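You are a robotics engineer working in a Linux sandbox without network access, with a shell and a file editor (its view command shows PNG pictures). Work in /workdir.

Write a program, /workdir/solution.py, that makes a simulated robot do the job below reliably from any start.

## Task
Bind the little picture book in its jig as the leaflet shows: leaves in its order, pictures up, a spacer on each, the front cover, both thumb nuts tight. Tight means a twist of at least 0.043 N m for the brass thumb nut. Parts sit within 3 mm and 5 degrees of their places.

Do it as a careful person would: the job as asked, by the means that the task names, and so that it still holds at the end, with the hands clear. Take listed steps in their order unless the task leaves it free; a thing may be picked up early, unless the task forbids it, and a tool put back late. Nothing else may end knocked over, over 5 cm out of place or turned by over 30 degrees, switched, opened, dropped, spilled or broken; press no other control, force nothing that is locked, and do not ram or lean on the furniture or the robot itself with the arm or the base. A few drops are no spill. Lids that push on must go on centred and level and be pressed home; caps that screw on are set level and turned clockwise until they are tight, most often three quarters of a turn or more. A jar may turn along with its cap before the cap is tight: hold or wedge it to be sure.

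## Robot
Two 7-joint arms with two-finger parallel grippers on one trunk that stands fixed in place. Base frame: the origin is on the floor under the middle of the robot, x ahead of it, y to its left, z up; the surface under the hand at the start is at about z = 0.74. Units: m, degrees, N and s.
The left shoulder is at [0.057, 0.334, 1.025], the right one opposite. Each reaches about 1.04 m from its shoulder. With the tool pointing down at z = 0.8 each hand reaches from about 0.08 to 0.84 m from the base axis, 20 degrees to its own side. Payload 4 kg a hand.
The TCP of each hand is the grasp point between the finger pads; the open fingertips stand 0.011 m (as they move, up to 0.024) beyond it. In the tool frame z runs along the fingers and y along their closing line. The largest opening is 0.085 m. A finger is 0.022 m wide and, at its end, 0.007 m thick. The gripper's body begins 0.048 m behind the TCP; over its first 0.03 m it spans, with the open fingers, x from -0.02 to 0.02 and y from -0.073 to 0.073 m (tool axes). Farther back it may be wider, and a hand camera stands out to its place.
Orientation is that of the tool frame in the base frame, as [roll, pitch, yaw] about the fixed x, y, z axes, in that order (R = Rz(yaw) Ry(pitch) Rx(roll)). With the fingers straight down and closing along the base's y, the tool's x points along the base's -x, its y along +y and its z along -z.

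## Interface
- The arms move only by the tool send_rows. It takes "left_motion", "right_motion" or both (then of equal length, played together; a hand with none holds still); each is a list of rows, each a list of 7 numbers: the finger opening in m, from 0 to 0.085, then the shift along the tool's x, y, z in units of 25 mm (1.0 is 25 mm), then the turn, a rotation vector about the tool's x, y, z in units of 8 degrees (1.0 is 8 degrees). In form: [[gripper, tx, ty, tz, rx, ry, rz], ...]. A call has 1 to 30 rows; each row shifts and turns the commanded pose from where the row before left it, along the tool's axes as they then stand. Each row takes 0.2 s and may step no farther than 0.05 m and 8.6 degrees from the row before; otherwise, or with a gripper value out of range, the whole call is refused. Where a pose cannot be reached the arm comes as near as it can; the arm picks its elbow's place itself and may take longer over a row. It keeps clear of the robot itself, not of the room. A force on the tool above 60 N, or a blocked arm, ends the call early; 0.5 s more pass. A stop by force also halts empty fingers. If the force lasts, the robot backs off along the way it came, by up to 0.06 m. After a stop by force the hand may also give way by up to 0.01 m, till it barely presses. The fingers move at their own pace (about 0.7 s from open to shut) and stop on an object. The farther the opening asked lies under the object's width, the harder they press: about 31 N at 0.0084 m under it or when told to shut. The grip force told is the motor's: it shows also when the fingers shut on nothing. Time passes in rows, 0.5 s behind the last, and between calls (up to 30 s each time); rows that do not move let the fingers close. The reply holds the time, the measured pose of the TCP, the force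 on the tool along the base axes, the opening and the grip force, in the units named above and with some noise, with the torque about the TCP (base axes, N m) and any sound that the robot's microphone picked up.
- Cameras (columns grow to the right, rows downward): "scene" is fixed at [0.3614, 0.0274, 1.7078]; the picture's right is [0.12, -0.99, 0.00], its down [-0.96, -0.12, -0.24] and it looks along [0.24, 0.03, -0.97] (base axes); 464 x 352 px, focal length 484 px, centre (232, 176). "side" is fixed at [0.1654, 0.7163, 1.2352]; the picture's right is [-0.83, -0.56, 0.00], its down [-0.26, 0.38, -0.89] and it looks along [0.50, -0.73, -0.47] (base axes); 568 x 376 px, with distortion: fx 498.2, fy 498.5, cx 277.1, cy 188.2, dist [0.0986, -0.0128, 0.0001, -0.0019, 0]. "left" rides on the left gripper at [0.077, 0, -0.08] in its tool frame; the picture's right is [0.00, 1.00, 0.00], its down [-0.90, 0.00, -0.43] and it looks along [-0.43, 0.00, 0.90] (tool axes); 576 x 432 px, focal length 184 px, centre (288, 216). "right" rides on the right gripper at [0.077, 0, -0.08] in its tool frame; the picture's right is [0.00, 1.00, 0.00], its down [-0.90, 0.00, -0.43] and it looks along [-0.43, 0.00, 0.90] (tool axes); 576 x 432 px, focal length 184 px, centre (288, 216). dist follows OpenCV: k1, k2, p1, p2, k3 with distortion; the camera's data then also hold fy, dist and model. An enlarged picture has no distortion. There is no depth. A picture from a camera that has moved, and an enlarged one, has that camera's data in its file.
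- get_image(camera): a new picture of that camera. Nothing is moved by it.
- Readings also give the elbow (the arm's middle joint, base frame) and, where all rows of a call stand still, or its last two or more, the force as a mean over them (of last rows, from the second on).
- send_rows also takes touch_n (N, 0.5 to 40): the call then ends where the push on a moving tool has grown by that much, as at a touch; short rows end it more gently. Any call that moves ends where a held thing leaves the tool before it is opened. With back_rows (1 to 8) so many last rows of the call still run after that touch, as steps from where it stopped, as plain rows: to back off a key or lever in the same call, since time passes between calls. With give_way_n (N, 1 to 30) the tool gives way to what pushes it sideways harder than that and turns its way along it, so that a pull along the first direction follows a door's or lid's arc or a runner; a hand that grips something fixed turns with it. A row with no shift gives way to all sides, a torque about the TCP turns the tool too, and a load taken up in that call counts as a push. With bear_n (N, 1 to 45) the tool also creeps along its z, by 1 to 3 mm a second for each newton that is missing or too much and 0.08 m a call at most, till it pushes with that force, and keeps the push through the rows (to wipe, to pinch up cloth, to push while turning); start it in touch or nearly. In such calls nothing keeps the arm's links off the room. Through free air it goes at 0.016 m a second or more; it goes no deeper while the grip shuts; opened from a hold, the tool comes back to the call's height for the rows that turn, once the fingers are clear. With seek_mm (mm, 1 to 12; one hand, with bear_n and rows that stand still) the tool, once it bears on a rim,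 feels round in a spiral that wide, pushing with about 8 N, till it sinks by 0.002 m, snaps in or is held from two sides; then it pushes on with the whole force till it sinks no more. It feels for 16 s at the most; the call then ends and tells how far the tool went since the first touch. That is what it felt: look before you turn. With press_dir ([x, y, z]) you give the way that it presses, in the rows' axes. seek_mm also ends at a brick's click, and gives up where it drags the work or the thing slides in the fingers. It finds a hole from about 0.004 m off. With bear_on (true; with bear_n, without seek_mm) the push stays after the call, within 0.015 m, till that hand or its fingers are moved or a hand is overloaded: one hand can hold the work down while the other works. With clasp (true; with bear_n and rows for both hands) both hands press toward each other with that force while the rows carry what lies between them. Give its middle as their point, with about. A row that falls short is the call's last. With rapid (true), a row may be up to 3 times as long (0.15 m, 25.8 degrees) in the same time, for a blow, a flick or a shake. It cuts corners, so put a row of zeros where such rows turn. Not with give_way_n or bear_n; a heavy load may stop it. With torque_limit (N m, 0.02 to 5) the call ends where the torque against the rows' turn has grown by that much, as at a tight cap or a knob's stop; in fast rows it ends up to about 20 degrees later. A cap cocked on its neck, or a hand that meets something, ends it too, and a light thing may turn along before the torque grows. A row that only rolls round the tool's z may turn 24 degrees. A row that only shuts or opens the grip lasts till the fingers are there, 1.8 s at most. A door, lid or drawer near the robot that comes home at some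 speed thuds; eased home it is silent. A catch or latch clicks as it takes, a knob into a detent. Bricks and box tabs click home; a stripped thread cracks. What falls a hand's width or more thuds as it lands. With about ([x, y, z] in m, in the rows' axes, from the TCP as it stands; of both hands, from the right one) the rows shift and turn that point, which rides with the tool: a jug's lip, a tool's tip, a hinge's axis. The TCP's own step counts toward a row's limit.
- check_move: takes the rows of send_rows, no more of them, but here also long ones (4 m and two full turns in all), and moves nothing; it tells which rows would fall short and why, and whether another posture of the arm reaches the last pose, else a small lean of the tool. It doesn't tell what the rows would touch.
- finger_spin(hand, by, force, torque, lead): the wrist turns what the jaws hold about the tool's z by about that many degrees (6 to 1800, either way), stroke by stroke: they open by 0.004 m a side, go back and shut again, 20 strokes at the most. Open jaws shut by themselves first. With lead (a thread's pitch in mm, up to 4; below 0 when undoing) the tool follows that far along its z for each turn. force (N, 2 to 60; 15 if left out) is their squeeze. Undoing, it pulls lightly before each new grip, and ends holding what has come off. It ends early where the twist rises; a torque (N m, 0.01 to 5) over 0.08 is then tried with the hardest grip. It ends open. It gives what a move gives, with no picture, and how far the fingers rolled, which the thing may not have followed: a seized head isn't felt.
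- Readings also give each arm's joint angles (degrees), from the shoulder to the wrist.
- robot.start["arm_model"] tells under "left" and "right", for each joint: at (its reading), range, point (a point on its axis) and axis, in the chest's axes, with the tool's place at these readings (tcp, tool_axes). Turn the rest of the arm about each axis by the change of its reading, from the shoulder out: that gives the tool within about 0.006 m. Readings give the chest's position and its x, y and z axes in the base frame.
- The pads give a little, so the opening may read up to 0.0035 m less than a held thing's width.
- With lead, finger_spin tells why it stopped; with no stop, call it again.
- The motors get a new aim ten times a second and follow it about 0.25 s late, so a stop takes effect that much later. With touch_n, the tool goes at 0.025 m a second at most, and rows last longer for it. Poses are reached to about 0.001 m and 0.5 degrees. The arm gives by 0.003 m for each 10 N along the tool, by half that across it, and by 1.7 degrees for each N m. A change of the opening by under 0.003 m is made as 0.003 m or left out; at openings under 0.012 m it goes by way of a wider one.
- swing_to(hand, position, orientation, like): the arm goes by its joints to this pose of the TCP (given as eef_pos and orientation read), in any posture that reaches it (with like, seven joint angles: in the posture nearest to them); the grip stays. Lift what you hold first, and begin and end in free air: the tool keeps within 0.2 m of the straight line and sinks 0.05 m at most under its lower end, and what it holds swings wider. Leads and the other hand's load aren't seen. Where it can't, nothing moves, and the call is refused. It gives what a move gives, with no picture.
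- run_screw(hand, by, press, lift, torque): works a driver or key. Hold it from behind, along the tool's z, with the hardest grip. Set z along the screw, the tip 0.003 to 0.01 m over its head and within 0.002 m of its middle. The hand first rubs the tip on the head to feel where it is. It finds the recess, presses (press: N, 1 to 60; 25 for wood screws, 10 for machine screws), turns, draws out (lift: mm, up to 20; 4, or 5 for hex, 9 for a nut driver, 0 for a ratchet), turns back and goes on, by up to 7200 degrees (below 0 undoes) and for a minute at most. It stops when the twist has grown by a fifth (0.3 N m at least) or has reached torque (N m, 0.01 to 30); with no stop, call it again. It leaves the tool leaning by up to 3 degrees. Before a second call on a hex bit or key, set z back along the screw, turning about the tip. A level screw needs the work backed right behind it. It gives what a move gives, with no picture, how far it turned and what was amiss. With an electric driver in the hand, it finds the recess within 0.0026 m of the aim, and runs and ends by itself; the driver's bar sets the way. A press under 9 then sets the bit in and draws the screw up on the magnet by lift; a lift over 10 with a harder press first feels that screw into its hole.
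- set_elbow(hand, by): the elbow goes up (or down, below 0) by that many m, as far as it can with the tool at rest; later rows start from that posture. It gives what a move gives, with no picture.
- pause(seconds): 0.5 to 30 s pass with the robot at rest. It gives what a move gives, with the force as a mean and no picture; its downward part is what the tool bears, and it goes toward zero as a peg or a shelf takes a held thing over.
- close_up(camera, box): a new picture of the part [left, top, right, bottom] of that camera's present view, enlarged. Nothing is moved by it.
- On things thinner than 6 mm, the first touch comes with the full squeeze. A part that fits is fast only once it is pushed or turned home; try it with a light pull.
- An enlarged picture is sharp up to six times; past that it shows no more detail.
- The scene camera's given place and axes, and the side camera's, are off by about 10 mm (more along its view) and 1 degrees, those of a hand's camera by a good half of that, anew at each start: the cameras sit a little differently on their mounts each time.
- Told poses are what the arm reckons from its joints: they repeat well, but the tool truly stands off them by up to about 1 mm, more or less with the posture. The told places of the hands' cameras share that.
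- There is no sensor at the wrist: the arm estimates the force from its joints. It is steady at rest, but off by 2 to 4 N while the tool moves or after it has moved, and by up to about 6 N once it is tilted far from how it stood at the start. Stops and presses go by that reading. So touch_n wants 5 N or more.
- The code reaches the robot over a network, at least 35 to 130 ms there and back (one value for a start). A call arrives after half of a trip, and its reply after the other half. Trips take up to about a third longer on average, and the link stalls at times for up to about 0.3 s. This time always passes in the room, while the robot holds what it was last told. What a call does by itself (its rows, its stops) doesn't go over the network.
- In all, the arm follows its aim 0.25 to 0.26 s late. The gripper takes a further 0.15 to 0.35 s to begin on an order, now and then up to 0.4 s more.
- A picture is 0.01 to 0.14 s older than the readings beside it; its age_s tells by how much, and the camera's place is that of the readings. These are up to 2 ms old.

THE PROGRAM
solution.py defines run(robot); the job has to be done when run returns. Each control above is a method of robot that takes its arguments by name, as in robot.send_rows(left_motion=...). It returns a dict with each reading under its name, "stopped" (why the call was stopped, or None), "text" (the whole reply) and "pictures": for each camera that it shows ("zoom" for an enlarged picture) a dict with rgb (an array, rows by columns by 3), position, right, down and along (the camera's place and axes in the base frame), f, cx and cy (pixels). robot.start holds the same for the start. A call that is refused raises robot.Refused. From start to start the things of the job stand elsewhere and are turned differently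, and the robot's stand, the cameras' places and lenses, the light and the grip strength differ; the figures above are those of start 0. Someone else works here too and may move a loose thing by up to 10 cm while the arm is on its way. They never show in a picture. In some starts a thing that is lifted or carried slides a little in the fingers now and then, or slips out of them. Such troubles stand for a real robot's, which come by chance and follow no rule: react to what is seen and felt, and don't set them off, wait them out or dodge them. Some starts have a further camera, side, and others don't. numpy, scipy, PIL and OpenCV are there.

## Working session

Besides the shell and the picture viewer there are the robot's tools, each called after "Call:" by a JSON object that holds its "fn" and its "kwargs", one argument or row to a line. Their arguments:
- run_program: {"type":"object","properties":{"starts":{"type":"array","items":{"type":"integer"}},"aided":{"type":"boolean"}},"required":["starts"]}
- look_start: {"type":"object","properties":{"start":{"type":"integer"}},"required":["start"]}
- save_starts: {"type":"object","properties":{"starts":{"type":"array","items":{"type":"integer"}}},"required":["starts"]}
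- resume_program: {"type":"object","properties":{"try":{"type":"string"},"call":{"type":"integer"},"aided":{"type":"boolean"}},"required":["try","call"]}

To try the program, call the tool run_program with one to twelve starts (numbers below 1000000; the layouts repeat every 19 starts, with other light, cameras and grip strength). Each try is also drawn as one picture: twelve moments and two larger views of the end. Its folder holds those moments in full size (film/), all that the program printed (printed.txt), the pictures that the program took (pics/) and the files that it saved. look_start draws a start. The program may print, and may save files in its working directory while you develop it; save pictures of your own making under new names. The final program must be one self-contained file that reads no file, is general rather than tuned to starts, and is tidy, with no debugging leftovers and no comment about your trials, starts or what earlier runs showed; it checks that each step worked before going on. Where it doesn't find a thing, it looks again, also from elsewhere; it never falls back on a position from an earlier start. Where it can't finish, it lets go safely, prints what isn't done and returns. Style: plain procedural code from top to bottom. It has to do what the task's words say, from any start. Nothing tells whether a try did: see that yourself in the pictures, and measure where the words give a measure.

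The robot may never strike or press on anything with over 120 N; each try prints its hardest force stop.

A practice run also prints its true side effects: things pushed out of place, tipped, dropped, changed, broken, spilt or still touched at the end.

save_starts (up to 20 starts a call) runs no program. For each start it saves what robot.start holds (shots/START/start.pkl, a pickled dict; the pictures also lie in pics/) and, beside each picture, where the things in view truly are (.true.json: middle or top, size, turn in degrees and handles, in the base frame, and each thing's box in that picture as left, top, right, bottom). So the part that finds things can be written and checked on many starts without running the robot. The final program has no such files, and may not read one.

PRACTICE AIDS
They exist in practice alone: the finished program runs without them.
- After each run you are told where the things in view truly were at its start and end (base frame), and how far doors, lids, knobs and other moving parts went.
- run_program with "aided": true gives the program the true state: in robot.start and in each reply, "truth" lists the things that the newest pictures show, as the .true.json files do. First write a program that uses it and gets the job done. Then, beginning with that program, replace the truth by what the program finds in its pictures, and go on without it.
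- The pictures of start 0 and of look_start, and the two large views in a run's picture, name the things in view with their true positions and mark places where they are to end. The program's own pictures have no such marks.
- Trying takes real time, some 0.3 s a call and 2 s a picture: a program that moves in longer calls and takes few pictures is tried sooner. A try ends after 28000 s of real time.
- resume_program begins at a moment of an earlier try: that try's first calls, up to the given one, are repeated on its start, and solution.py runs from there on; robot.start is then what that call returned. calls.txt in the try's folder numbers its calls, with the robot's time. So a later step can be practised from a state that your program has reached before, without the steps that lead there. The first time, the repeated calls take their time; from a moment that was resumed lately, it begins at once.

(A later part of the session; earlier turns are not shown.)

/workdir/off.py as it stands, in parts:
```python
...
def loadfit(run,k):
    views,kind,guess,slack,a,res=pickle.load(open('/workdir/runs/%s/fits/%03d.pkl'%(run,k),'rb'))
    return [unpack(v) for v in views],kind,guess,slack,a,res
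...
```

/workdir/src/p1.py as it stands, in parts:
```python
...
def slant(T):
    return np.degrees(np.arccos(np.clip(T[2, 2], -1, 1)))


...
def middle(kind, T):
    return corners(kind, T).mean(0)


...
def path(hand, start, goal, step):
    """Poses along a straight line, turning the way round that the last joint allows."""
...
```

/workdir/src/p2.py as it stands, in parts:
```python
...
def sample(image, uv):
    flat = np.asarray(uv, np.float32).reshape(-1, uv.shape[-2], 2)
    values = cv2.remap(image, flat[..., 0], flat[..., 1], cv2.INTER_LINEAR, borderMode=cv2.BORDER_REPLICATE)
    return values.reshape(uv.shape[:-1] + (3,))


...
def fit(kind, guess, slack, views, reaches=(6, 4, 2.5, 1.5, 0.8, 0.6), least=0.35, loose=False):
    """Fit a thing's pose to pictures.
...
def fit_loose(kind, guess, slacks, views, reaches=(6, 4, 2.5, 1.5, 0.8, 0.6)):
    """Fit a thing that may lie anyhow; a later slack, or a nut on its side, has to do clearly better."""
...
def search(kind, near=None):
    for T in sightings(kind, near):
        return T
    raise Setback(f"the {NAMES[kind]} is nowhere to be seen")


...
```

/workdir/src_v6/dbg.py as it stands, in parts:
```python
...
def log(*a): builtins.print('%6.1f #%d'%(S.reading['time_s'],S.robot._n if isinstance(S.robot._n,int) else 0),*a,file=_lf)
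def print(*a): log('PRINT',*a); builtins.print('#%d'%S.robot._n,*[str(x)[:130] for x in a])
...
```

View /tmp/m.png

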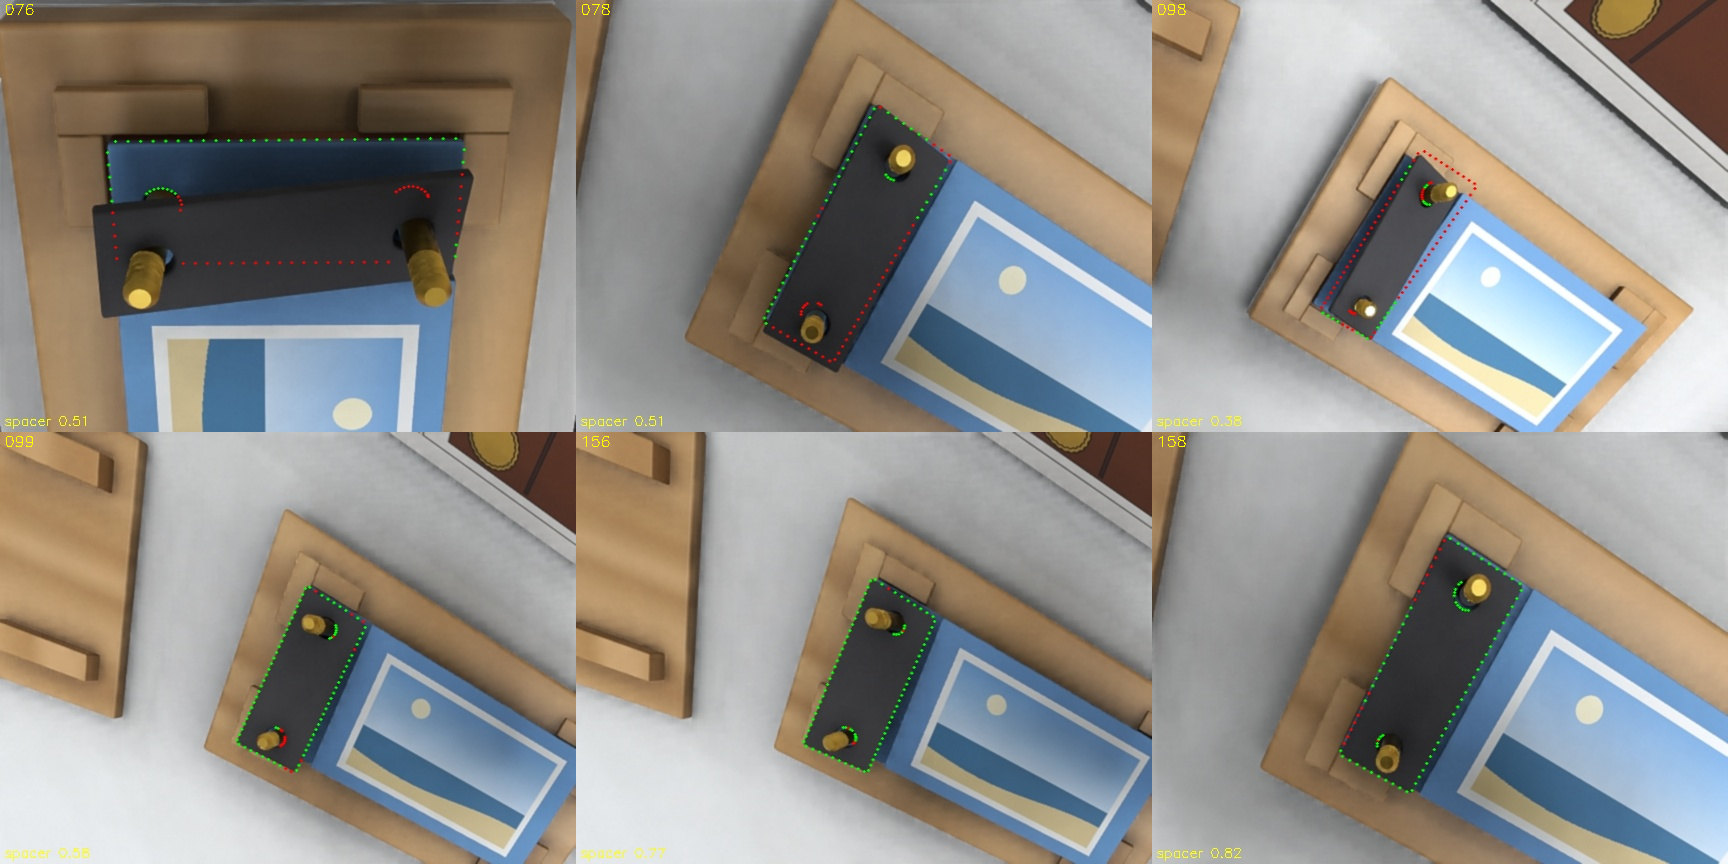

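```bash
cd /workdir && cat > /tmp/t12.py <<'EOF'
import glob,re,os,numpy as np
n=0
for d in sorted(glob.glob('runs/0[23]*')):
    if not os.path.exists(d+'/log.txt'): continue
    L=open(d+'/log.txt').read().split('\n'); step=''
    for i,l in enumerate(L):
        if 'STEP' in l: step=l.split('STEP')[1]
        if 'touch_n' in l and i+1<len(L) and 'in_hand' in L[i+1] and ' nut ' not in L[i+1] and 'jig:' in L[i+1]:
            n+=1
            e=[float(x) for x in re.search(r'err \[([^]]*)\]',l)[1].split()]
            if e[2]>2:
                nxt=[x for x in L[i+2:i+9] if 'in_stack' in x]
                print(d[5:],l.split()[1],step,'short %.1f'%e[2],re.search(r'F \[[^]]*\]',l)[0],L[i+1].split('jig:')[1],'->',(re.search(r'q \S+',nxt[0])[0]+nxt[0].split('jig:')[-1][:36]) if nxt else None)
print(n)
EOF
python3 /tmp/t12.py; sed -n '/#402 TAKE/,/#440 EXAM/p' runs/039_start102/log.txt | grep -v "spot" | cut -c1-200 | sed -n 7,26p
```

```text
021_start10 #334  spacer 11.0 short 5.9 F [0.5, 1.3, 2.2]  (-0.2 -0.4 21.2|-0.2 -0.1 -0.1) -> q 1.00 (-0.3 -0.8 11.4|-0.0 -1.0 -0.1)
021_start15 #149  spacer 2.0 short 11.9 F [2.1, -0.4, 2.6]  (0.3 -0.4 20.2|-0.7 -0.2 0.0) -> q 0.99 (-0.1 -0.6 1.8|0.1 -0.3 0.4)
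021_start15 #289  spacer 15.5 short 7.4 F [1.2, 0.3, 1.0]  (0.9 -1.3 28.0|-1.2 -0.2 0.2) -> None
021_start3 #170  pink 4.5 short 13.2 F [-1.2, -2.9, 0.2]  (-0.5 -0.3 20.9|-0.1 -0.3 0.0) -> q 0.96 (0.9 0.6 5.1|0.0 -0.0 0.1)
021_start3 #216  green 9.0 short 9.5 F [0.8, 0.7, 3.6]  (-0.6 -0.1 21.0|-0.1 -0.1 -0.1) -> q 0.98 (0.4 0.4 9.3|-0.5 0.1 0.5)
022_start10 #249  spacer 11.0 short 5.7 F [1.9, 0.4, 2.3]  (0.5 0.7 20.7|0.2 0.1 -0.2) -> q 0.36 (1.2 -1.1 8.8|-0.7 0.6 -0.1)
022_start15 #186  spacer 2.0 short 11.2 F [-0.1, -0.2, 2.1]  (-0.0 0.1 20.1|-1.8 -0.6 -0.0) -> q 0.99 (0.3 0.1 3.0|-0.4 -0.3 0.2)
022_start21 #167  blue 0.0 short 5.6 F [-0.1, 0.7, -0.1]  (-2.5 1.2 9.0|0.2 4.9 0.4) -> None
022_start21 #268  blue 0.0 short 5.3 F [0.5, 0.3, 0.7]  (-1.9 0.4 9.4|0.3 5.2 0.2) -> q 0.57 (-0.6 0.0 3.1|0.6 13.2 0.2)
022_start21 #319  blue 0.0 short 20.6 F [-0.7, 0.2, 0.1]  (-0.7 0.4 22.9|-0.1 4.7 0.1) -> q 0.46 (-1.1 -0.2 2.9|-1.2 10.1 -0.6)
022_start21 #359  blue 0.0 short 15.1 F [0.2, -0.9, -0.1]  (-1.5 0.3 15.2|-0.2 10.0 -0.0) -> q 0.44 (-0.1 -0.0 2.9|1.8 8.5 1.2)
022_start21 #410  blue 0.0 short 19.4 F [0.0, 0.6, -0.1]  (-0.3 1.0 21.3|0.0 5.7 0.4) -> q 0.44 (-0.6 0.7 2.7|1.5 8.9 1.4)
022_start21 #491  blue 0.0 short 10.8 F [1.0, 0.2, -1.1]  (-1.2 -0.1 11.3|0.1 13.0 0.1) -> q 0.33 (1.5 0.4 -4.0|0.4 3.9 -1.7)
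022_start21 #594  blue 0.0 short 5.7 F [-0.3, 0.7, -0.9]  (-0.9 0.5 7.1|-1.4 11.9 -0.3) -> q 0.27 (-0.6 0.5 -0.6|-1.0 1.4 -1.3)
024_start23 #128  blue 0.0 short 16.7 F [-0.5, -0.5, 0.3]  (-0.8 -0.8 20.5|0.1 -1.3 -0.0) -> q 1.00 (0.3 -0.5 0.5|0.1 -0.1 0.1)
024_start23 #150  spacer 2.0 short 13.7 F [0.2, -0.5, 2.4]  (-0.2 0.1 20.2|0.0 -0.1 0.2) -> q 1.00 (0.5 0.0 2.3|-1.0 -1.0 -0.8)
024_start23 #243  spacer 11.0 short 6.2 F [-1.3, -1.0, 1.5]  (-0.1 0.1 21.0|-0.0 0.0 -0.3) -> q 1.00 (-0.1 -0.9 11.4|0.1 -1.0 0.2)
024_start29 #156  spacer 2.0 short 11.3 F [-0.8, 0.4, 0.0]  (-0.5 -0.7 18.9|-0.0 -0.1 0.1) -> q 0.99 (0.9 0.2 1.9|0.1 -1.7 0.3)
033_start20 #127  blue 0.0 short 14.5 F [2.5, -1.8, 0.6]  (-0.4 -0.3 20.9|-0.2 -2.2 -0.2) -> q 0.94 (0.6 -0.3 0.0|0.1 0.4 0.0)
033_start20 #171  pink 4.5 short 11.6 F [1.7, -0.1, 0.6]  (-0.9 -0.3 22.1|-0.1 -4.0 0.0) -> q 1.00 (0.6 -0.5 4.6|-0.2 0.2 0.1)
033_start25 #178  pink 4.5 short 11.7 F [-1.4, -0.3, 2.4]  (-1.2 -0.1 20.5|-0.1 -0.4 -0.3) -> q 1.00 (0.5 -0.4 4.7|0.0 0.2 -0.2)
033_start25 #246  spacer 11.0 short 5.7 F [1.4, -1.5, 0.4]  (-0.7 0.9 21.0|0.0 0.0 0.3) -> q 0.95 (0.5 0.6 11.5|0.2 1.4 0.5)
033_start26 #152  spacer 2.0 short 15.0 F [0.5, 0.8, -1.8]  (0.1 -0.1 20.6|-0.2 -0.2 0.1) -> q 1.00 (0.2 0.1 2.2|0.5 -0.9 0.4)
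033_start26 #196  spacer 6.5 short 9.5 F [-0.6, -0.2, -0.7]  (-0.2 0.1 20.6|-0.3 -0.3 -0.2) -> q 0.97 (0.7 -0.9 7.0|-0.6 -0.9 0.1)
033_start30 #125  blue 0.0 short 16.7 F [-0.4, -0.3, 1.0]  (-0.5 -0.1 20.7|0.1 -0.3 0.3) -> q 0.97 (0.6 -0.2 0.1|0.1 0.3 0.0)
033_start31 #147  spacer 2.0 short 15.8 F [0.3, -0.3, 0.5]  (-0.2 -0.3 20.7|0.0 0.2 -0.3) -> q 0.94 (1.3 0.3 2.5|0.2 2.1 -0.2)
033_start31 #191  spacer 6.5 short 10.9 F [0.4, 1.3, 1.2]  (-0.3 -0.6 20.8|-0.1 -0.0 0.2) -> q 1.00 (0.1 -0.5 6.9|0.2 -0.4 0.1)
033_start39 #171  pink 4.5 short 12.4 F [0.0, 1.1, 0.4]  (0.9 -0.3 20.3|-0.1 -0.0 0.0) -> q 1.00 (0.4 -0.6 4.5|-0.2 0.1 0.1)
033_start39 #215  green 9.0 short 5.3 F [-0.6, 0.0, 0.7]  (-0.8 -0.6 20.6|0.2 -0.5 0.2) -> q 1.00 (-0.2 -0.7 8.8|0.1 0.2 0.0)
034_start27 #257  blue 0.0 short 15.2 F [0.2, -0.2, -0.6]  (-0.4 -0.3 20.4|0.2 -0.4 0.2) -> q 0.99 (0.9 -0.4 0.4|-0.1 0.2 -0.2)
034_start27 #693  spacer 2.0 short 14.2 F [0.7, -0.6, 1.3]  (-0.0 -0.0 20.7|0.2 0.2 -0.1) -> q 0.26 (-0.3 -0.8 1.5|-0.3 -0.6 -0.4)
034_start32 #226  blue 0.0 short 15.4 F [1.1, -0.2, -1.2]  (-0.4 -0.3 20.8|0.0 -0.6 0.1) -> q 1.00 (0.9 -0.2 0.4|0.2 0.1 0.1)
034_start32 #499  pink 4.5 short 11.4 F [0.7, -0.5, -0.5]  (-0.1 -0.8 21.0|2.1 -7.4 0.3) -> q 0.99 (0.2 -0.8 4.7|0.1 -0.1 0.4)
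034_start32 #768  green 9.0 short 9.9 F [1.0, -0.6, -1.7]  (0.2 -0.1 19.7|-0.7 -0.3 0.5) -> q 0.97 (0.1 -0.6 9.2|0.0 0.2 0.2)
034_start32 #918  yellow 13.5 short 4.6 F [1.4, -0.6, -0.1]  (0.6 -0.8 20.4|-0.4 -0.3 -0.0) -> q 0.92 (1.0 -1.1 14.4|-0.1 -0.3 0.1)
034_start33 #211  blue 0.0 short 16.6 F [-1.1, 1.1, 2.0]  (-1.2 -0.9 20.1|-0.1 -0.1 -0.2) -> q 0.99 (-0.1 0.2 0.3|0.0 -0.2 0.8)
034_start35 #207  blue 0.0 short 15.8 F [-0.7, 0.3, 2.7]  (-0.3 -0.5 20.3|0.0 -0.2 0.3) -> q 0.97 (-0.1 -0.1 0.0|0.2 0.2 0.6)
034_start35 #838  spacer 11.0 short 3.6 F [0.3, -0.5, 3.5]  (-0.4 -0.2 20.4|0.0 -0.0 -0.2) -> q 0.99 (-0.5 -0.1 11.2|-0.1 -0.9 -0.2)
034_start35 #899  yellow 13.5 short 4.4 F [-0.8, -0.5, 3.2]  (0.7 -0.3 20.4|-0.1 -0.1 -0.0) -> q 1.00 (1.0 -0.6 20.4|-0.0 -3.5 0.1)
034_start36 #315  blue 0.0 short 29.6 F [-0.4, -0.4, 0.5]  (0.3 0.1 32.4|0.0 -2.7 0.1) -> None
034_start36 #324  blue 0.0 short 30.0 F [-0.7, -0.7, -0.1]  (0.0 -0.6 33.2|0.1 -3.1 -0.1) -> None
034_start36 #333  blue 0.0 short 20.4 F [-1.9, 0.5, 2.5]  (1.2 -0.7 29.6|-0.0 -13.9 0.1) -> None
034_start36 #347  blue 0.0 short 14.4 F [0.3, -0.7, 1.1]  (-1.2 -0.2 28.1|0.4 -13.9 0.2) -> None
034_start36 #356  blue 0.0 short 11.0 F [-0.5, 0.5, 1.3]  (-0.4 0.2 26.0|-0.0 -11.2 0.5) -> None
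034_start36 #406  blue 0.0 short 20.6 F [-0.1, -0.5, 1.1]  (-0.1 -0.2 29.8|-0.2 -14.9 -0.0) -> None
034_start36 #415  blue 0.0 short 16.2 F [1.0, -1.3, 0.5]  (0.3 -0.3 28.4|0.3 -13.7 0.1) -> None
034_start36 #429  blue 0.0 short 11.8 F [0.3, -1.0, 1.4]  (0.1 -0.5 25.6|-0.1 -11.1 0.2) -> None
035_start41 #225  spacer 2.0 short 15.7 F [-0.8, 0.9, 2.6]  (-0.2 0.2 21.0|-0.1 -0.1 -0.1) -> q 0.00 (0.0 0.0 2.0|0.0 0.0 0.0)
035_start41 #388  spacer 6.5 short 11.1 F [-0.8, 1.4, 1.4]  (-0.2 -0.3 21.2|0.1 -0.1 -0.1) -> q 1.00 (0.5 -0.3 6.8|-0.7 -0.6 -0.9)
035_start41 #488  spacer 11.0 short 4.5 F [-1.4, -0.2, 2.6]  (-0.3 -0.2 20.5|-0.1 -0.0 0.1) -> q 1.00 (0.8 0.1 11.1|-0.1 -0.8 0.1)
035_start43 #665  green 9.0 short 6.6 F [0.4, -1.6, 2.1]  (-0.2 -0.8 20.5|-0.1 -0.4 0.1) -> q 0.95 (0.2 -1.0 9.3|0.3 0.1 -0.1)
035_start43 #741  spacer 11.0 short 8.2 F [-0.9, -0.4, 3.9]  (-0.9 -0.4 20.6|-0.2 0.2 -0.2) -> q 0.84 (-0.1 -0.9 11.5|0.1 1.5 -1.0)
035_start43 #853  yellow 13.5 short 3.8 F [0.8, -2.3, 3.5]  (-0.3 0.2 20.2|-0.1 0.1 -0.1) -> q 0.98 (0.1 0.4 20.4|-0.0 -3.4 -0.2)
035_start44 #199  spacer 2.0 short 14.0 F [-0.4, -0.2, 1.2]  (-0.4 -0.0 20.7|-0.2 0.3 0.1) -> q 1.00 (0.6 0.4 2.4|-0.3 1.5 0.3)
035_start46 #630  green 9.0 short 6.0 F [1.4, 0.9, 2.0]  (-0.3 0.8 19.4|-0.2 0.0 -0.3) -> q 1.00 (0.4 0.3 8.9|-0.2 0.5 -0.4)
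035_start47 #777  yellow 13.5 short 10.1 F [-1.2, 0.0, 1.3]  (0.2 -0.3 28.3|0.1 -1.6 0.3) -> None
035_start47 #786  yellow 13.5 short 3.1 F [-0.1, 0.5, 3.2]  (-0.0 -0.3 20.3|0.0 -0.2 -0.2) -> q 0.92 (0.2 -0.4 14.0|0.1 -0.1 -0.1)
035_start48 #452  pink 4.5 short 9.2 F [-0.4, -1.6, 0.7]  (1.1 -0.2 19.3|0.1 -0.2 0.0) -> q 1.00 (0.9 0.5 4.5|-0.1 0.1 0.1)
035_start52 #458  pink 4.5 short 10.9 F [-0.9, 1.2, 1.4]  (-0.3 0.3 19.6|0.3 -1.6 0.1) -> q 1.00 (0.5 -0.0 4.5|0.1 0.2 0.1)
035_start52 #777  yellow 13.5 short 10.9 F [-1.2, -0.9, 2.3]  (-0.7 -0.9 29.5|0.1 -2.0 -0.4) -> None
035_start53 #314  spacer 2.0 short 11.3 F [1.5, 0.6, -2.7]  (0.7 -0.2 20.1|0.0 -0.6 -0.1) -> q 0.98 (-0.1 0.1 2.6|-0.4 -0.8 0.3)
035_start53 #487  pink 4.5 short 18.5 F [1.0, 0.7, -1.7]  (0.0 -0.7 30.7|-5.1 -0.5 0.0) -> None
035_start53 #496  pink 4.5 short 5.2 F [0.8, 1.8, -1.6]  (0.4 -0.6 18.0|-5.3 -0.1 -0.3) -> q 1.00 (0.8 -0.5 4.8|0.1 -0.1 0.0)
035_start54 #199  blue 0.0 short 24.9 F [0.0, 0.0, 1.3]  (0.1 -1.3 29.2|0.5 -0.5 0.0) -> None
035_start55 #198  blue 0.0 short 14.4 F [-0.3, 0.8, -1.0]  (-0.4 -0.2 20.4|0.2 -2.1 0.1) -> q 0.97 (0.4 -0.6 0.1|0.1 0.3 0.2)
035_start55 #495  green 9.0 short 8.5 F [-1.1, 1.4, -1.3]  (0.1 -0.7 20.4|-0.0 -0.1 0.2) -> q 0.99 (0.2 -0.5 20.2|0.1 -5.9 0.3)
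038_start78 #215  spacer 6.5 short 9.4 F [-0.3, 2.2, 2.5]  (0.7 -0.7 20.8|0.1 0.5 0.4) -> q 0.32 (-0.1 -0.2 4.2|0.1 0.3 0.1)
038_start78 #332  spacer 11.0 short 5.2 F [-1.3, -0.4, 2.1]  (0.0 -0.6 20.0|-0.0 0.4 0.1) -> q 0.97 (0.3 -0.1 11.4|-0.2 1.2 0.3)
038_start79 #202  pink 4.5 short 10.6 F [1.1, 0.0, -0.2]  (1.4 -0.7 20.2|0.6 -0.7 -0.1) -> q 0.97 (1.6 -0.1 4.9|0.1 -0.0 0.1)
038_start79 #331  spacer 11.0 short 4.9 F [0.2, -1.3, 1.2]  (-0.1 -0.2 20.8|0.2 -0.2 -0.1) -> q 1.00 (-0.2 -0.7 11.3|0.1 -1.0 0.0)
038_start81 #138  blue 0.0 short 25.7 F [-1.4, -0.4, 1.2]  (-0.2 -0.7 29.3|-0.3 0.1 -0.1) -> None
038_start83 #316  green 9.0 short 6.7 F [0.3, -1.9, -0.8]  (-0.3 -0.3 20.9|0.2 -1.6 0.2) -> q 0.99 (0.3 -0.3 9.1|0.1 0.3 0.2)
038_start83 #398  spacer 11.0 short 3.9 F [-2.2, 2.0, -0.3]  (-0.2 -0.5 20.6|0.1 -0.3 0.1) -> q 0.98 (0.8 -0.8 11.2|-0.4 -0.8 -0.2)
038_start84 #184  pink 4.5 short 10.3 F [-0.1, -0.3, 0.1]  (-0.5 -0.9 20.8|0.0 -0.3 0.2) -> q 1.00 (0.1 -0.5 4.7|-0.4 0.4 -0.2)
038_start85 #309  green 9.0 short 7.2 F [0.2, -0.7, 1.3]  (-0.7 -0.1 20.2|0.3 -1.6 -0.3) -> q 1.00 (0.0 -0.2 9.1|0.3 0.3 -0.2)
038_start86 #141  blue 0.0 short 13.6 F [0.8, 0.1, 0.8]  (-0.4 0.5 20.0|0.1 -0.3 0.1) -> q 0.99 (0.6 0.0 -0.1|-0.2 0.4 0.1)
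038_start87 #376  green 9.0 short 7.0 F [0.3, -0.4, -0.2]  (0.3 -1.1 20.3|0.5 -0.3 0.0) -> q 1.00 (0.6 0.2 9.3|-0.1 0.0 0.7)
038_start87 #398  spacer 11.0 short 3.4 F [0.6, -0.5, -0.8]  (-0.1 0.1 20.6|-0.0 1.2 -0.1) -> q 0.95 (0.4 0.5 11.4|0.2 1.0 -0.3)
038_start87 #420  yellow 13.5 short 4.2 F [0.9, -0.3, 1.3]  (-0.6 -0.5 20.7|0.5 -0.5 -0.0) -> q 0.98 (-0.4 -0.1 20.3|0.1 -3.4 0.2)
038_start88 #156  spacer 2.0 short 14.2 F [-0.8, 0.0, -0.9]  (-0.8 -0.2 20.9|-0.1 -0.0 -0.0) -> q 0.50 (-0.1 -0.3 0.5|0.2 0.2 0.2)
038_start88 #264  spacer 6.5 short 9.2 F [0.1, -1.5, 0.8]  (-0.4 -0.5 21.1|-0.3 -0.7 0.3) -> q 0.99 (0.1 0.2 6.7|-0.2 -1.2 -1.0)
038_start91 #134  blue 0.0 short 11.8 F [-0.4, 0.7, 0.5]  (0.6 -1.0 21.1|-1.1 -3.2 0.2) -> q 0.99 (1.0 -0.8 0.2|0.4 0.2 -0.5)
038_start91 #266  spacer 6.5 short 8.4 F [-1.0, -0.9, 0.3]  (-0.7 -0.9 20.8|0.0 -0.3 0.0) -> q 0.99 (-1.3 -0.8 20.0|-0.3 -1.2 0.1)
039_start100 #137  blue 0.0 short 15.7 F [-1.1, 0.1, 1.6]  (-0.0 -0.0 19.9|0.3 -0.5 0.2) -> q 1.00 (0.7 -0.0 0.2|-0.1 0.3 -0.0)
039_start100 #159  spacer 2.0 short 13.4 F [-1.1, -1.4, 0.2]  (-0.8 -0.1 19.6|-0.0 0.3 -0.4) -> q 1.00 (-0.3 -0.5 2.1|-0.2 1.1 0.4)
039_start102 #161  spacer 2.0 short 13.1 F [0.5, -0.8, 2.8]  (-0.2 0.4 20.9|-0.2 -0.5 0.1) -> q 0.51 (1.0 -0.4 0.4|-0.4 0.6 0.2)
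039_start102 #320  spacer 6.5 short 9.1 F [1.0, 1.0, 2.7]  (-0.4 -0.1 21.1|0.0 -0.3 -0.1) -> q 1.00 (0.4 -0.2 7.0|-0.5 -0.8 0.0)
039_start104 #212  spacer 6.5 short 10.3 F [0.0, 0.0, 2.3]  (0.7 -0.5 20.8|0.1 0.1 0.1) -> q 0.95 (-0.1 0.6 7.1|0.1 1.6 0.8)
039_start105 #226  green 9.0 short 6.1 F [-3.9, -2.5, 1.1]  (0.8 -0.1 20.2|0.1 0.0 -0.2) -> q 0.99 (0.6 0.2 20.4|0.1 -6.0 0.2)
039_start107 #156  spacer 2.0 short 24.9 F [1.5, 0.7, 0.2]  (-0.5 -0.6 29.7|-0.1 0.0 -0.0) -> None
039_start107 #165  spacer 2.0 short 13.4 F [0.7, 0.6, 0.6]  (-0.6 -0.1 21.0|0.1 0.2 -0.1) -> q 0.77 (1.2 -0.2 3.5|-0.0 4.2 0.0)
039_start107 #209  spacer 6.5 short 9.1 F [-1.0, 1.2, 1.7]  (-0.4 -0.2 21.0|0.1 0.1 0.3) -> q 0.94 (0.6 0.5 6.7|-0.1 -0.3 -0.0)
039_start107 #262  spacer 11.0 short 4.8 F [1.3, 0.1, 2.2]  (-0.2 -0.8 20.7|-0.1 -0.5 -0.0) -> q 1.00 (0.2 -0.5 11.1|-0.2 -0.7 -0.1)
039_start108 #166  spacer 2.0 short 14.6 F [-1.6, -0.3, 0.3]  (-0.7 0.3 19.9|-0.3 0.1 -0.2) -> q 1.00 (0.2 -0.8 2.0|-0.0 1.7 0.4)
039_start108 #236  green 9.0 short 8.7 F [0.3, -3.1, -0.4]  (-1.0 0.0 20.2|-0.3 0.2 -0.1) -> q 0.91 (-0.1 0.2 8.9|0.0 0.5 -0.1)
039_start108 #258  spacer 11.0 short 5.2 F [-0.3, -2.0, 0.1]  (-0.4 0.3 20.6|0.2 0.3 0.1) -> q 0.80 (-0.4 0.4 11.2|-0.1 -0.6 0.9)
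039_start109 #138  blue 0.0 short 15.7 F [2.6, -0.1, -0.6]  (0.0 -0.7 19.5|0.0 -0.1 0.0) -> q 1.00 (0.7 -0.9 0.3|0.4 0.2 0.1)
039_start109 #230  green 9.0 short 5.9 F [-0.1, -1.2, -1.1]  (-0.6 -0.6 20.8|0.3 -1.2 0.3) -> q 0.99 (-0.1 -0.8 9.3|0.1 0.2 0.2)
039_start110 #155  blue 0.0 short 17.0 F [1.7, 0.7, 0.9]  (-0.7 -0.3 30.8|-3.1 -15.0 0.5) -> None
039_start110 #224  blue 0.0 short 15.0 F [1.8, -0.2, 0.9]  (0.9 -0.4 21.9|-3.3 -0.6 0.2) -> q 1.00 (0.0 -0.6 -0.3|-0.1 0.4 -0.4)
039_start111 #185  pink 4.5 short 9.9 F [0.1, -0.2, 1.7]  (-0.0 0.4 19.8|0.3 -0.2 0.4) -> q 0.97 (1.4 0.3 5.2|0.0 0.0 0.0)
500
 431.9 #408 fit195 in_hand spacer q 1.00 n 100 (500.6 -153.2 774.6|-0.3 -1.3 110.1) d (-0.0 -0.2 0.7|-0.4 -0.8 -0.0)
 433.1 #409   mv r 2 (500.8 -153.6 826.0|-179.9 -0.4 110.1) err [-0.08 -0.65  0.27] F [0.9, -1.0, 0.9] w 0.056 19.4  
 435.1 #410   mv r 7 (609.2 -12.7 825.7|-180.0 1.2 89.7) err [ 0.34 -0.2  -0.16] F [0.6, -0.3, 1.8] w 0.056 19.7  
 435.9 #411   mv r 1 (608.1 -12.6 816.0|179.9 1.1 89.9) err [-0.76 -0.1  -0.68] F [1.1, -0.4, 2.1] w 0.056 19.8  
 435.9 #412 fit196 in_hand spacer q 1.00 n 100 (608.3 -13.3 799.6|-0.3 -0.0 89.9) d (0.1 -0.0 0.1|-0.1 -0.1 0.0) jig: (-0.2 0.7 38.2|-0.3 -0.0 0.1)
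 435.9 #413 fit197 measure_jig jig q 1.00 n 132 (610.2 -13.8 761.7|0.0 -0.1 90.0) d (-0.7 -1.2 0.3|0.0 -0.1 0.2)
 437.1 #414   mv r 1 (610.0 -13.6 817.2|-179.5 1.1 89.8) err [-0.03 -0.37  0.3 ] F [0.0, 1.0, 0.9] w 0.056 19.1  
 438.3 #415   mv r 3 (610.0 -13.3 810.3|-179.6 1.1 89.9) err [-0.03 -0.07 -0.1 ] F [0.4, -0.3, 2.4] w 0.056 19.6  
 439.7 #416   mv r 4 (609.6 -13.0 799.6|-179.7 1.1 89.9) err [-0.45  0.16  1.02] F [-0.3, 0.5, 4.9] w 0.056 19.0 {'touch_n': 6} 
 439.7 #417 fit198 in_hand spacer q 1.00 n 68 (609.7 -13.5 782.5|0.1 0.0 89.9) d (-0.1 -0.0 -0.1|-0.0 0.1 0.0) jig: (0.3 0.5 20.8|0.1 0.0 -0.1)
 439.7 #417 RELEASE spacer (609.8 -13.6 782.6|0.1 0.1 90.0) slant 0
 441.3 #418   mv r 2 (609.9 -13.2 798.8|-179.7 1.1 89.8) err [-0.11 -0.05  0.12] F [0.5, 0.9, 2.4] w 0.0664 0.0  
 442.7 #419   mv r 4 (610.0 -13.3 831.0|-179.7 1.1 89.8) err [ 0.   -0.15  0.09] F [0.8, -0.1, 1.1] w 0.0669 0.0  
 442.7 #420 fit199 measure_jig jig q 1.00 n 202 (610.2 -13.5 761.9|-0.0 -0.1 90.0) d (0.3 0.0 0.2|-0.0 -0.1 -0.0)
 442.7 #421 fit200 in_stack spacer q 1.00 n 80 (609.7 -13.7 782.5|-0.1 -1.7 89.9) d (-0.2 0.5 5.1|-0.1 -1.7 -0.0) jig: (-0.2 0.5 20.6|-0.1 -1.7 -0.0)
 445.6 #422   mv r 9 (555.9 -87.5 877.6|179.9 0.2 26.4) err [-0.5  -0.37 -0.44] F [0.1, 1.1, 0.6] w 0.0851 0.1  
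 446.4 #423   mv r 1 (556.3 -87.5 878.2|179.9 0.1 26.4) err [-0.05 -0.34  0.2 ] F [0.5, 0.6, 0.3] w 0.0851 0.1  
 446.4 #424 fit201 measure_jig jig q 1.00 n 238 (610.3 -12.8 762.3|-0.0 0.0 90.0) d (0.7 -0.1 0.4|-0.0 0.0 0.0)
 447.6 #425   mv r 2 (558.8 -42.9 873.9|179.9 0.0 30.4) err [0.33 0.05 0.5 ] F [0.6, 0.2, 1.4] w 0.0851 0.0  
 448.4 #426   mv r 1 (558.6 -42.9 873.7|180.0 -0.1 30.3) err [0.1  0.05 0.25] F [0.8, 0.0, 1.9] w 0.0851 0.2  
```

```bash
cd /workdir && cat > /tmp/t13.py <<'EOF'
import glob,re,os,numpy as np
np.set_printoptions(precision=1,suppress=True,linewidth=200)
R={}
for d in sorted(glob.glob('runs/0[23]*')):
    if not os.path.exists(d+'/log.txt') or d[5:8]<'024': continue
    layer=None
    for l in open(d+'/log.txt'):
        if 'STEP' in l and len(l.split())>4: layer=float(l.split()[-1])
        m=re.search(r'(#\d+) fit(\d+) in_stack (\w+) q (\S+).*jig: \((.*)\)',l)
        if m and float(m[4])>.65 and layer is not None:
            v=[float(x) for x in m[5].replace('|',' ').split()]
            k=m[3] if m[3] in('spacer','cover') else 'leaf'
            xs=(-10.5,10.5) if k=='spacer' else (-105,11)
            zs=[v[2]-layer+np.radians(v[3])*y-np.radians(v[4])*x for x in xs for y in(-28,28)]
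            R.setdefault(k,[]).append((max(zs),min(zs),d[5:],m[1],m[2],layer,m[4],m[5]))
for k,r in R.items():
    print(k,len(r),np.percentile([x[0] for x in r],[50,90,95]),np.percentile([x[1] for x in r],[0,1,5,50]))
    for x in sorted(r)[::-1][:9]: print('   %.1f %.1f'%x[:2],*x[2:])
EOF
python3 /tmp/t13.py
cat > /tmp/t14.py <<'EOF'
exec(open('/workdir/off.py').read())
import re,warnings; warnings.filterwarnings('ignore')
from multiprocessing import Pool
jobs=[]
for d in sorted(glob.glob('runs/0[23]*')):
    if not os.path.exists(d+'/log.txt') or not os.path.exists(d+'/s0.pkl'): continue
    st=pickle.load(open(d+'/s0.pkl','rb'))
    for l in open(d+'/log.txt'):
        if 'STEP' in l or 'resumed' in l: break
        m=re.search(r'#(\d+) fit(\d+) \w+ jig q (\S+)',l)
        if m and 'measure' not in l: jobs.append((d[5:],int(m[2]),middle('jig',st['jig']),int(m[1])))
def f(j):
    try: views,kind,g,sl,a,T=loadfit(*j[:2])
    except Exception: return None
    out=[]
    for reaches in ((6,4,2.5,1.5,.8,.6),(10,8,6,4,2.5,1.5,.8,.6),(12,9,6,4,2.5,1.5,.8,.6)):
        r=fit('jig',g,(20,20,15,1,1,10),views,reaches); out.append((r.quality,*(middle('jig',r.pose)-j[2])*1e3))
    return j,np.array(out)
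with Pool(os.cpu_count()) as p: o=[x for x in p.map(f,jobs) if x]
a=np.array([x[1] for x in o]); true=norm(a[:,0,1:3],axis=1)<40
for i in range(3): print(true.sum(),np.sort(a[true,i,0])[:10],'false',np.sort(a[~true,i,0])[::-1][:6],'dx',np.percentile(a[true,i,1],[0,5,95,100]))
EOF
python3 /tmp/t14.py
```

```text
131 [0.46 0.67 0.68 0.68 0.68 0.68 0.68 0.68 0.68 0.68] false [0.62 0.18] dx [-10.07  -3.83   6.18  13.34]
131 [0.67 0.67 0.68 0.68 0.68 0.68 0.68 0.68 0.68 0.68] false [0.62 0.18] dx [-9.4  -3.56  6.5  13.34]
131 [0.67 0.67 0.68 0.68 0.68 0.68 0.68 0.68 0.68 0.68] false [0.62 0.47] dx [-9.4  -3.56  6.51 13.34]Traceback (most recent call last):
  File "/tmp/t13.py", line 8, in <module>
    if 'STEP' in l and len(l.split())>4: layer=float(l.split()[-1])
                                               ~~~~~^^^^^^^^^^^^^^^
ValueError: could not convert string to float: '[]'
```

```bash
cd /workdir && sed -i "s/if 'STEP' in l and len(l.split())>4: layer=float(l.split()\[-1\])/if re.search(r'STEP [a-z]+ [0-9.]+',l): layer=float(l.split()[4])/" /tmp/t13.py && python3 /tmp/t13.py; cat > /tmp/t15.py <<'EOF'
exec(open('/workdir/off.py').read())
import re,warnings,random; warnings.filterwarnings('ignore')
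from multiprocessing import Pool
jobs={}
for d in sorted(glob.glob('runs/03*')):
    if not os.path.exists(d+'/log.txt'): continue
    seen=set()
    for l in open(d+'/log.txt'):
        m=re.search(r'#(\d+) fit(\d+) (pick_nut|examine) (\w+) q',l)
        if m and m[1] not in seen:
            seen.add(m[1]); c=m[3]+('_nut' if m[4]=='nut' else '')
            if c=='examine_nut' and d[5:8]<'036': continue
            jobs.setdefault(c,[]).append((d[5:],int(m[2]),c))
def f(j):
    try: views,kind,g,sl,a,T=loadfit(*j[:2])
    except Exception: return None
    if not a: return None
    out=[]
    for re_ in (a[0],(9,6,4,2.5,1.5,.8,.6),(12,9,6,4,2.5,1.5,.8,.6)):
        r=fit_loose(kind,g,[sl],views,re_) if j[2][0]=='e' else fit('nut',g,sl,views,re_)
        out.append((r.quality,*middle(kind,r.pose)*1e3,slant(r.pose)))
    return j,np.array(out)
random.seed(0)
with Pool(os.cpu_count()) as p:
    for c,js in jobs.items():
        js=random.sample(js,min(len(js),200)); o=[x for x in p.map(f,js) if x]; a=np.array([x[1] for x in o]); print(c,len(a))
        for i in range(3):
            d=norm(a[:,i,1:4]-a[:,0,1:4],axis=1); print('   q',np.percentile(a[:,i,0],[0,2,5,25,50,100]),'d',np.percentile(d,[50,90,100]))
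EOF
python3 /tmp/t15.py
```

```text
leaf 215 [0.6 1.4 7.5] [-0.8 -0.7 -0.5  0.1]
   17.4 0.0 035_start55 #271 108 4.5 0.90 0.1 0.5 20.2|0.2 -8.5 -0.7
   12.6 0.4 039_start105 #231 089 9.0 0.99 0.6 0.2 20.4|0.1 -6.0 0.2
   12.4 0.3 035_start55 #500 199 9.0 0.99 0.2 -0.5 20.2|0.1 -5.9 0.3
   12.3 -0.3 039_start105 #240 091 9.0 0.99 0.3 0.1 20.1|0.1 -6.2 0.2
   12.2 0.3 035_start55 #509 201 9.0 0.95 -0.2 -0.8 20.1|0.0 -5.9 0.3
   7.8 0.1 039_start107 #289 109 13.5 0.99 0.6 -0.1 20.5|0.2 -3.7 -0.0
   7.7 0.5 034_start35 #913 341 13.5 1.00 0.6 -0.6 20.5|0.1 -3.5 0.1
   7.7 0.9 035_start47 #653 264 13.5 0.99 0.8 1.1 20.5|-0.1 -3.3 0.0
   7.7 0.2 038_start86 #456 179 13.5 1.00 0.5 -0.6 20.3|-0.4 -3.5 -0.0
spacer 203 [0.6 1.5 3.5] [-1.6 -1.5 -0.5 -0. ]
   13.9 13.1 038_start91 #271 108 6.5 0.99 -1.3 -0.8 20.0|-0.3 -1.2 0.1
   13.0 12.2 038_start78 #232 130 6.5 0.98 -0.3 0.2 19.1|0.7 0.4 -0.0
   6.5 4.5 038_start88 #167 071 2.0 0.72 -0.5 -0.5 7.5|-1.9 -0.5 0.3
   6.0 4.8 033_start31 #294 123 15.5 0.94 -1.6 -0.6 20.9|-0.9 0.8 0.2
   6.0 2.0 038_start86 #224 103 6.5 0.82 -0.0 0.3 10.5|-3.9 0.3 -0.5
   6.0 3.6 033_start31 #288 121 15.5 1.00 -0.7 -0.9 20.3|-0.0 -6.3 0.0
   5.9 4.3 039_start102 #427 202 15.5 0.69 -0.5 0.5 20.6|-1.6 0.2 -0.1
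   5.5 4.7 039_start102 #421 200 15.5 1.00 -0.2 0.5 20.6|-0.1 -1.7 -0.0
   5.3 4.9 033_start25 #296 135 15.5 1.00 -0.4 0.9 20.6|0.1 1.0 -0.1
cover 58 [0.2 2.5 2.5] [-1.5 -1.2 -0.6 -0.2]
   2.8 0.0 035_start55 #907 300 18.0 0.98 0.2 -0.2 20.5|-0.2 -1.3 -0.0
   2.8 0.1 039_start100 #324 122 18.0 0.95 0.9 -0.8 20.5|0.1 -1.3 0.0
   2.5 0.2 035_start55 #966 315 18.0 0.92 0.5 -0.0 20.2|0.3 -1.0 -0.0
   2.5 0.1 038_start86 #573 210 18.0 0.96 0.8 0.5 20.3|0.0 -1.2 -0.2
   2.5 -0.3 035_start55 #972 317 18.0 0.95 0.4 0.1 20.1|-0.4 -1.2 -0.0
   2.5 0.1 035_start55 #901 298 18.0 0.92 0.5 0.1 20.2|-0.1 -1.1 -0.0
   2.5 0.1 033_start37 #320 138 18.0 0.97 0.4 -0.3 20.2|-0.1 -1.1 -0.5
   2.4 0.3 039_start109 #325 122 18.0 0.93 0.2 0.7 20.2|0.1 -1.0 -0.1
   2.4 -0.2 039_start109 #331 124 18.0 0.98 -0.2 0.7 20.1|-0.2 -1.2 -0.1
pick_nut_nut 143
   q [0.   0.   0.68 0.96 1.   1.  ] d [0. 0. 0.]
   q [0.   0.   0.69 0.96 1.   1.  ] d [0.02 0.02 0.07]
   q [0.   0.   0.69 0.96 1.   1.  ] d [0.02 0.02 0.06]
examine 200
   q [0.41 0.44 0.48 0.8  0.93 1.  ] d [0. 0. 0.]
   q [0.41 0.44 0.48 0.8  0.93 1.  ] d [0.   0.   0.82]
   q [0.41 0.44 0.48 0.8  0.93 1.  ] d [0.   0.   0.68]
examine_nut 200
   q [0.26 0.64 0.67 0.8  0.89 1.  ] d [0. 0. 0.]
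   q [0.3  0.64 0.67 0.8  0.89 1.  ] d [0.   0.04 2.92]
   q [0.28 0.64 0.67 0.8  0.89 1.  ] d [0.   0.02 3.86]
```

```bash
cd /workdir && sed -i 's/sorted(r)\[::-1\]\[:9\]/[x for x in sorted(r)[::-1] if (2.2<x[0]<5.3 if k=="spacer" else 1.3<x[0]<2.4)]/' /tmp/t13.py && python3 /tmp/t13.py; grep -n "2.5, 1.5, 0.8" src/p*.py | cut -c1-170
```

```text
leaf 215 [0.6 1.4 7.5] [-0.8 -0.7 -0.5  0.1]
   1.7 -0.4 038_start82 #343 115 13.5 1.00 0.7 -0.2 14.8|-0.5 -0.8 0.2
   1.6 0.0 024_start21 #272 120 13.5 1.00 0.4 0.2 14.9|0.2 -0.7 0.1
   1.4 -0.1 039_start104 #283 115 13.5 0.97 0.1 0.5 14.6|-0.5 -0.5 0.1
   1.4 0.9 038_start81 #152 068 0.0 0.97 0.5 -0.7 1.1|0.3 0.1 0.1
   1.4 -0.5 035_start41 #675 221 13.5 0.98 0.6 -0.3 14.7|0.1 -0.9 0.1
   1.4 -0.1 033_start39 #264 118 13.5 0.98 0.4 0.1 14.6|0.3 -0.6 -0.2
spacer 203 [0.6 1.5 3.5] [-1.6 -1.5 -0.5 -0. ]
   4.4 3.6 033_start25 #302 137 15.5 0.91 -0.5 1.1 19.5|0.8 -0.3 -0.3
   3.6 3.2 039_start110 #400 132 15.5 1.00 -0.4 -1.3 18.9|-0.3 0.2 0.2
   3.0 0.4 035_start46 #773 409 11.0 0.87 0.3 0.6 12.7|2.0 1.5 -0.5
   2.8 2.0 035_start52 #313 122 2.0 0.98 0.2 0.3 4.4|0.6 0.8 1.9
   2.3 0.7 039_start107 #170 072 2.0 0.77 1.2 -0.2 3.5|-0.0 4.2 0.0
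   2.2 -0.4 038_start88 #225 090 2.0 0.82 0.3 0.3 2.9|-0.5 5.9 0.2
cover 58 [0.2 2.5 2.5] [-1.5 -1.2 -0.6 -0.2]
   2.4 0.4 033_start37 #314 136 18.0 0.97 0.6 -0.1 20.2|0.0 -1.0 -0.5
   2.4 0.0 035_start47 #846 321 18.0 0.98 1.5 0.0 20.1|-0.1 -1.1 -0.2
   2.3 -0.1 039_start100 #330 124 18.0 0.97 0.5 -0.8 20.0|-0.2 -1.1 -0.0
   2.3 -0.1 038_start86 #579 212 18.0 0.98 0.8 0.5 20.0|-0.1 -1.1 -0.2
src/p2.py:223:def fit(kind, guess, slack, views, reaches=(6, 4, 2.5, 1.5, 0.8, 0.6), least=0.35, loose=False):
src/p2.py:250:def fit_loose(kind, guess, slacks, views, reaches=(6, 4, 2.5, 1.5, 0.8, 0.6)):
src/p2.py:383:        result = fit_loose(kind, T, [slack], views, (10, 8, 6, 4, 2.5, 1.5, 0.8, 0.6))
src/p2.py:485:        result = fit(kind, T @ nudge(v[6:]), (15, 15, 10, 2, 2, 5), [view], (12, 9, 6, 4, 2.5, 1.5, 0.8, 0.6))
src/p3.py:71:        result = fit(kind, guess, (3, 3, 0.01, 0.1, 0.1, 0.1), [view], (4, 2.5, 1.5, 0.8, 0.6))
src/p3.py:73:        result = fit(kind, guess, (4, 1, 3, 3, 6, 2), [view], (4, 2.5, 1.5, 0.8, 0.6))
src/p3.py:75:            wider = fit(kind, guess, (10, 2, 6, 10, 20, 3), [view], (12, 9, 6, 4, 2.5, 1.5, 0.8, 0.6))
src/p3.py:574:    result = fit("nut", T, (10, 10, 0.3, 0.1, 0.1, 0.1), [look(hand, corners("nut", T, 14))], (8, 6, 4, 2.5, 1.5, 0.8))
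src/p3.py:637:    result = fit("nut", nut, (2, 2, 3, 0.1, 0.1, 0.1), views, (4, 2.5, 1.5, 0.8, 0.6))
```

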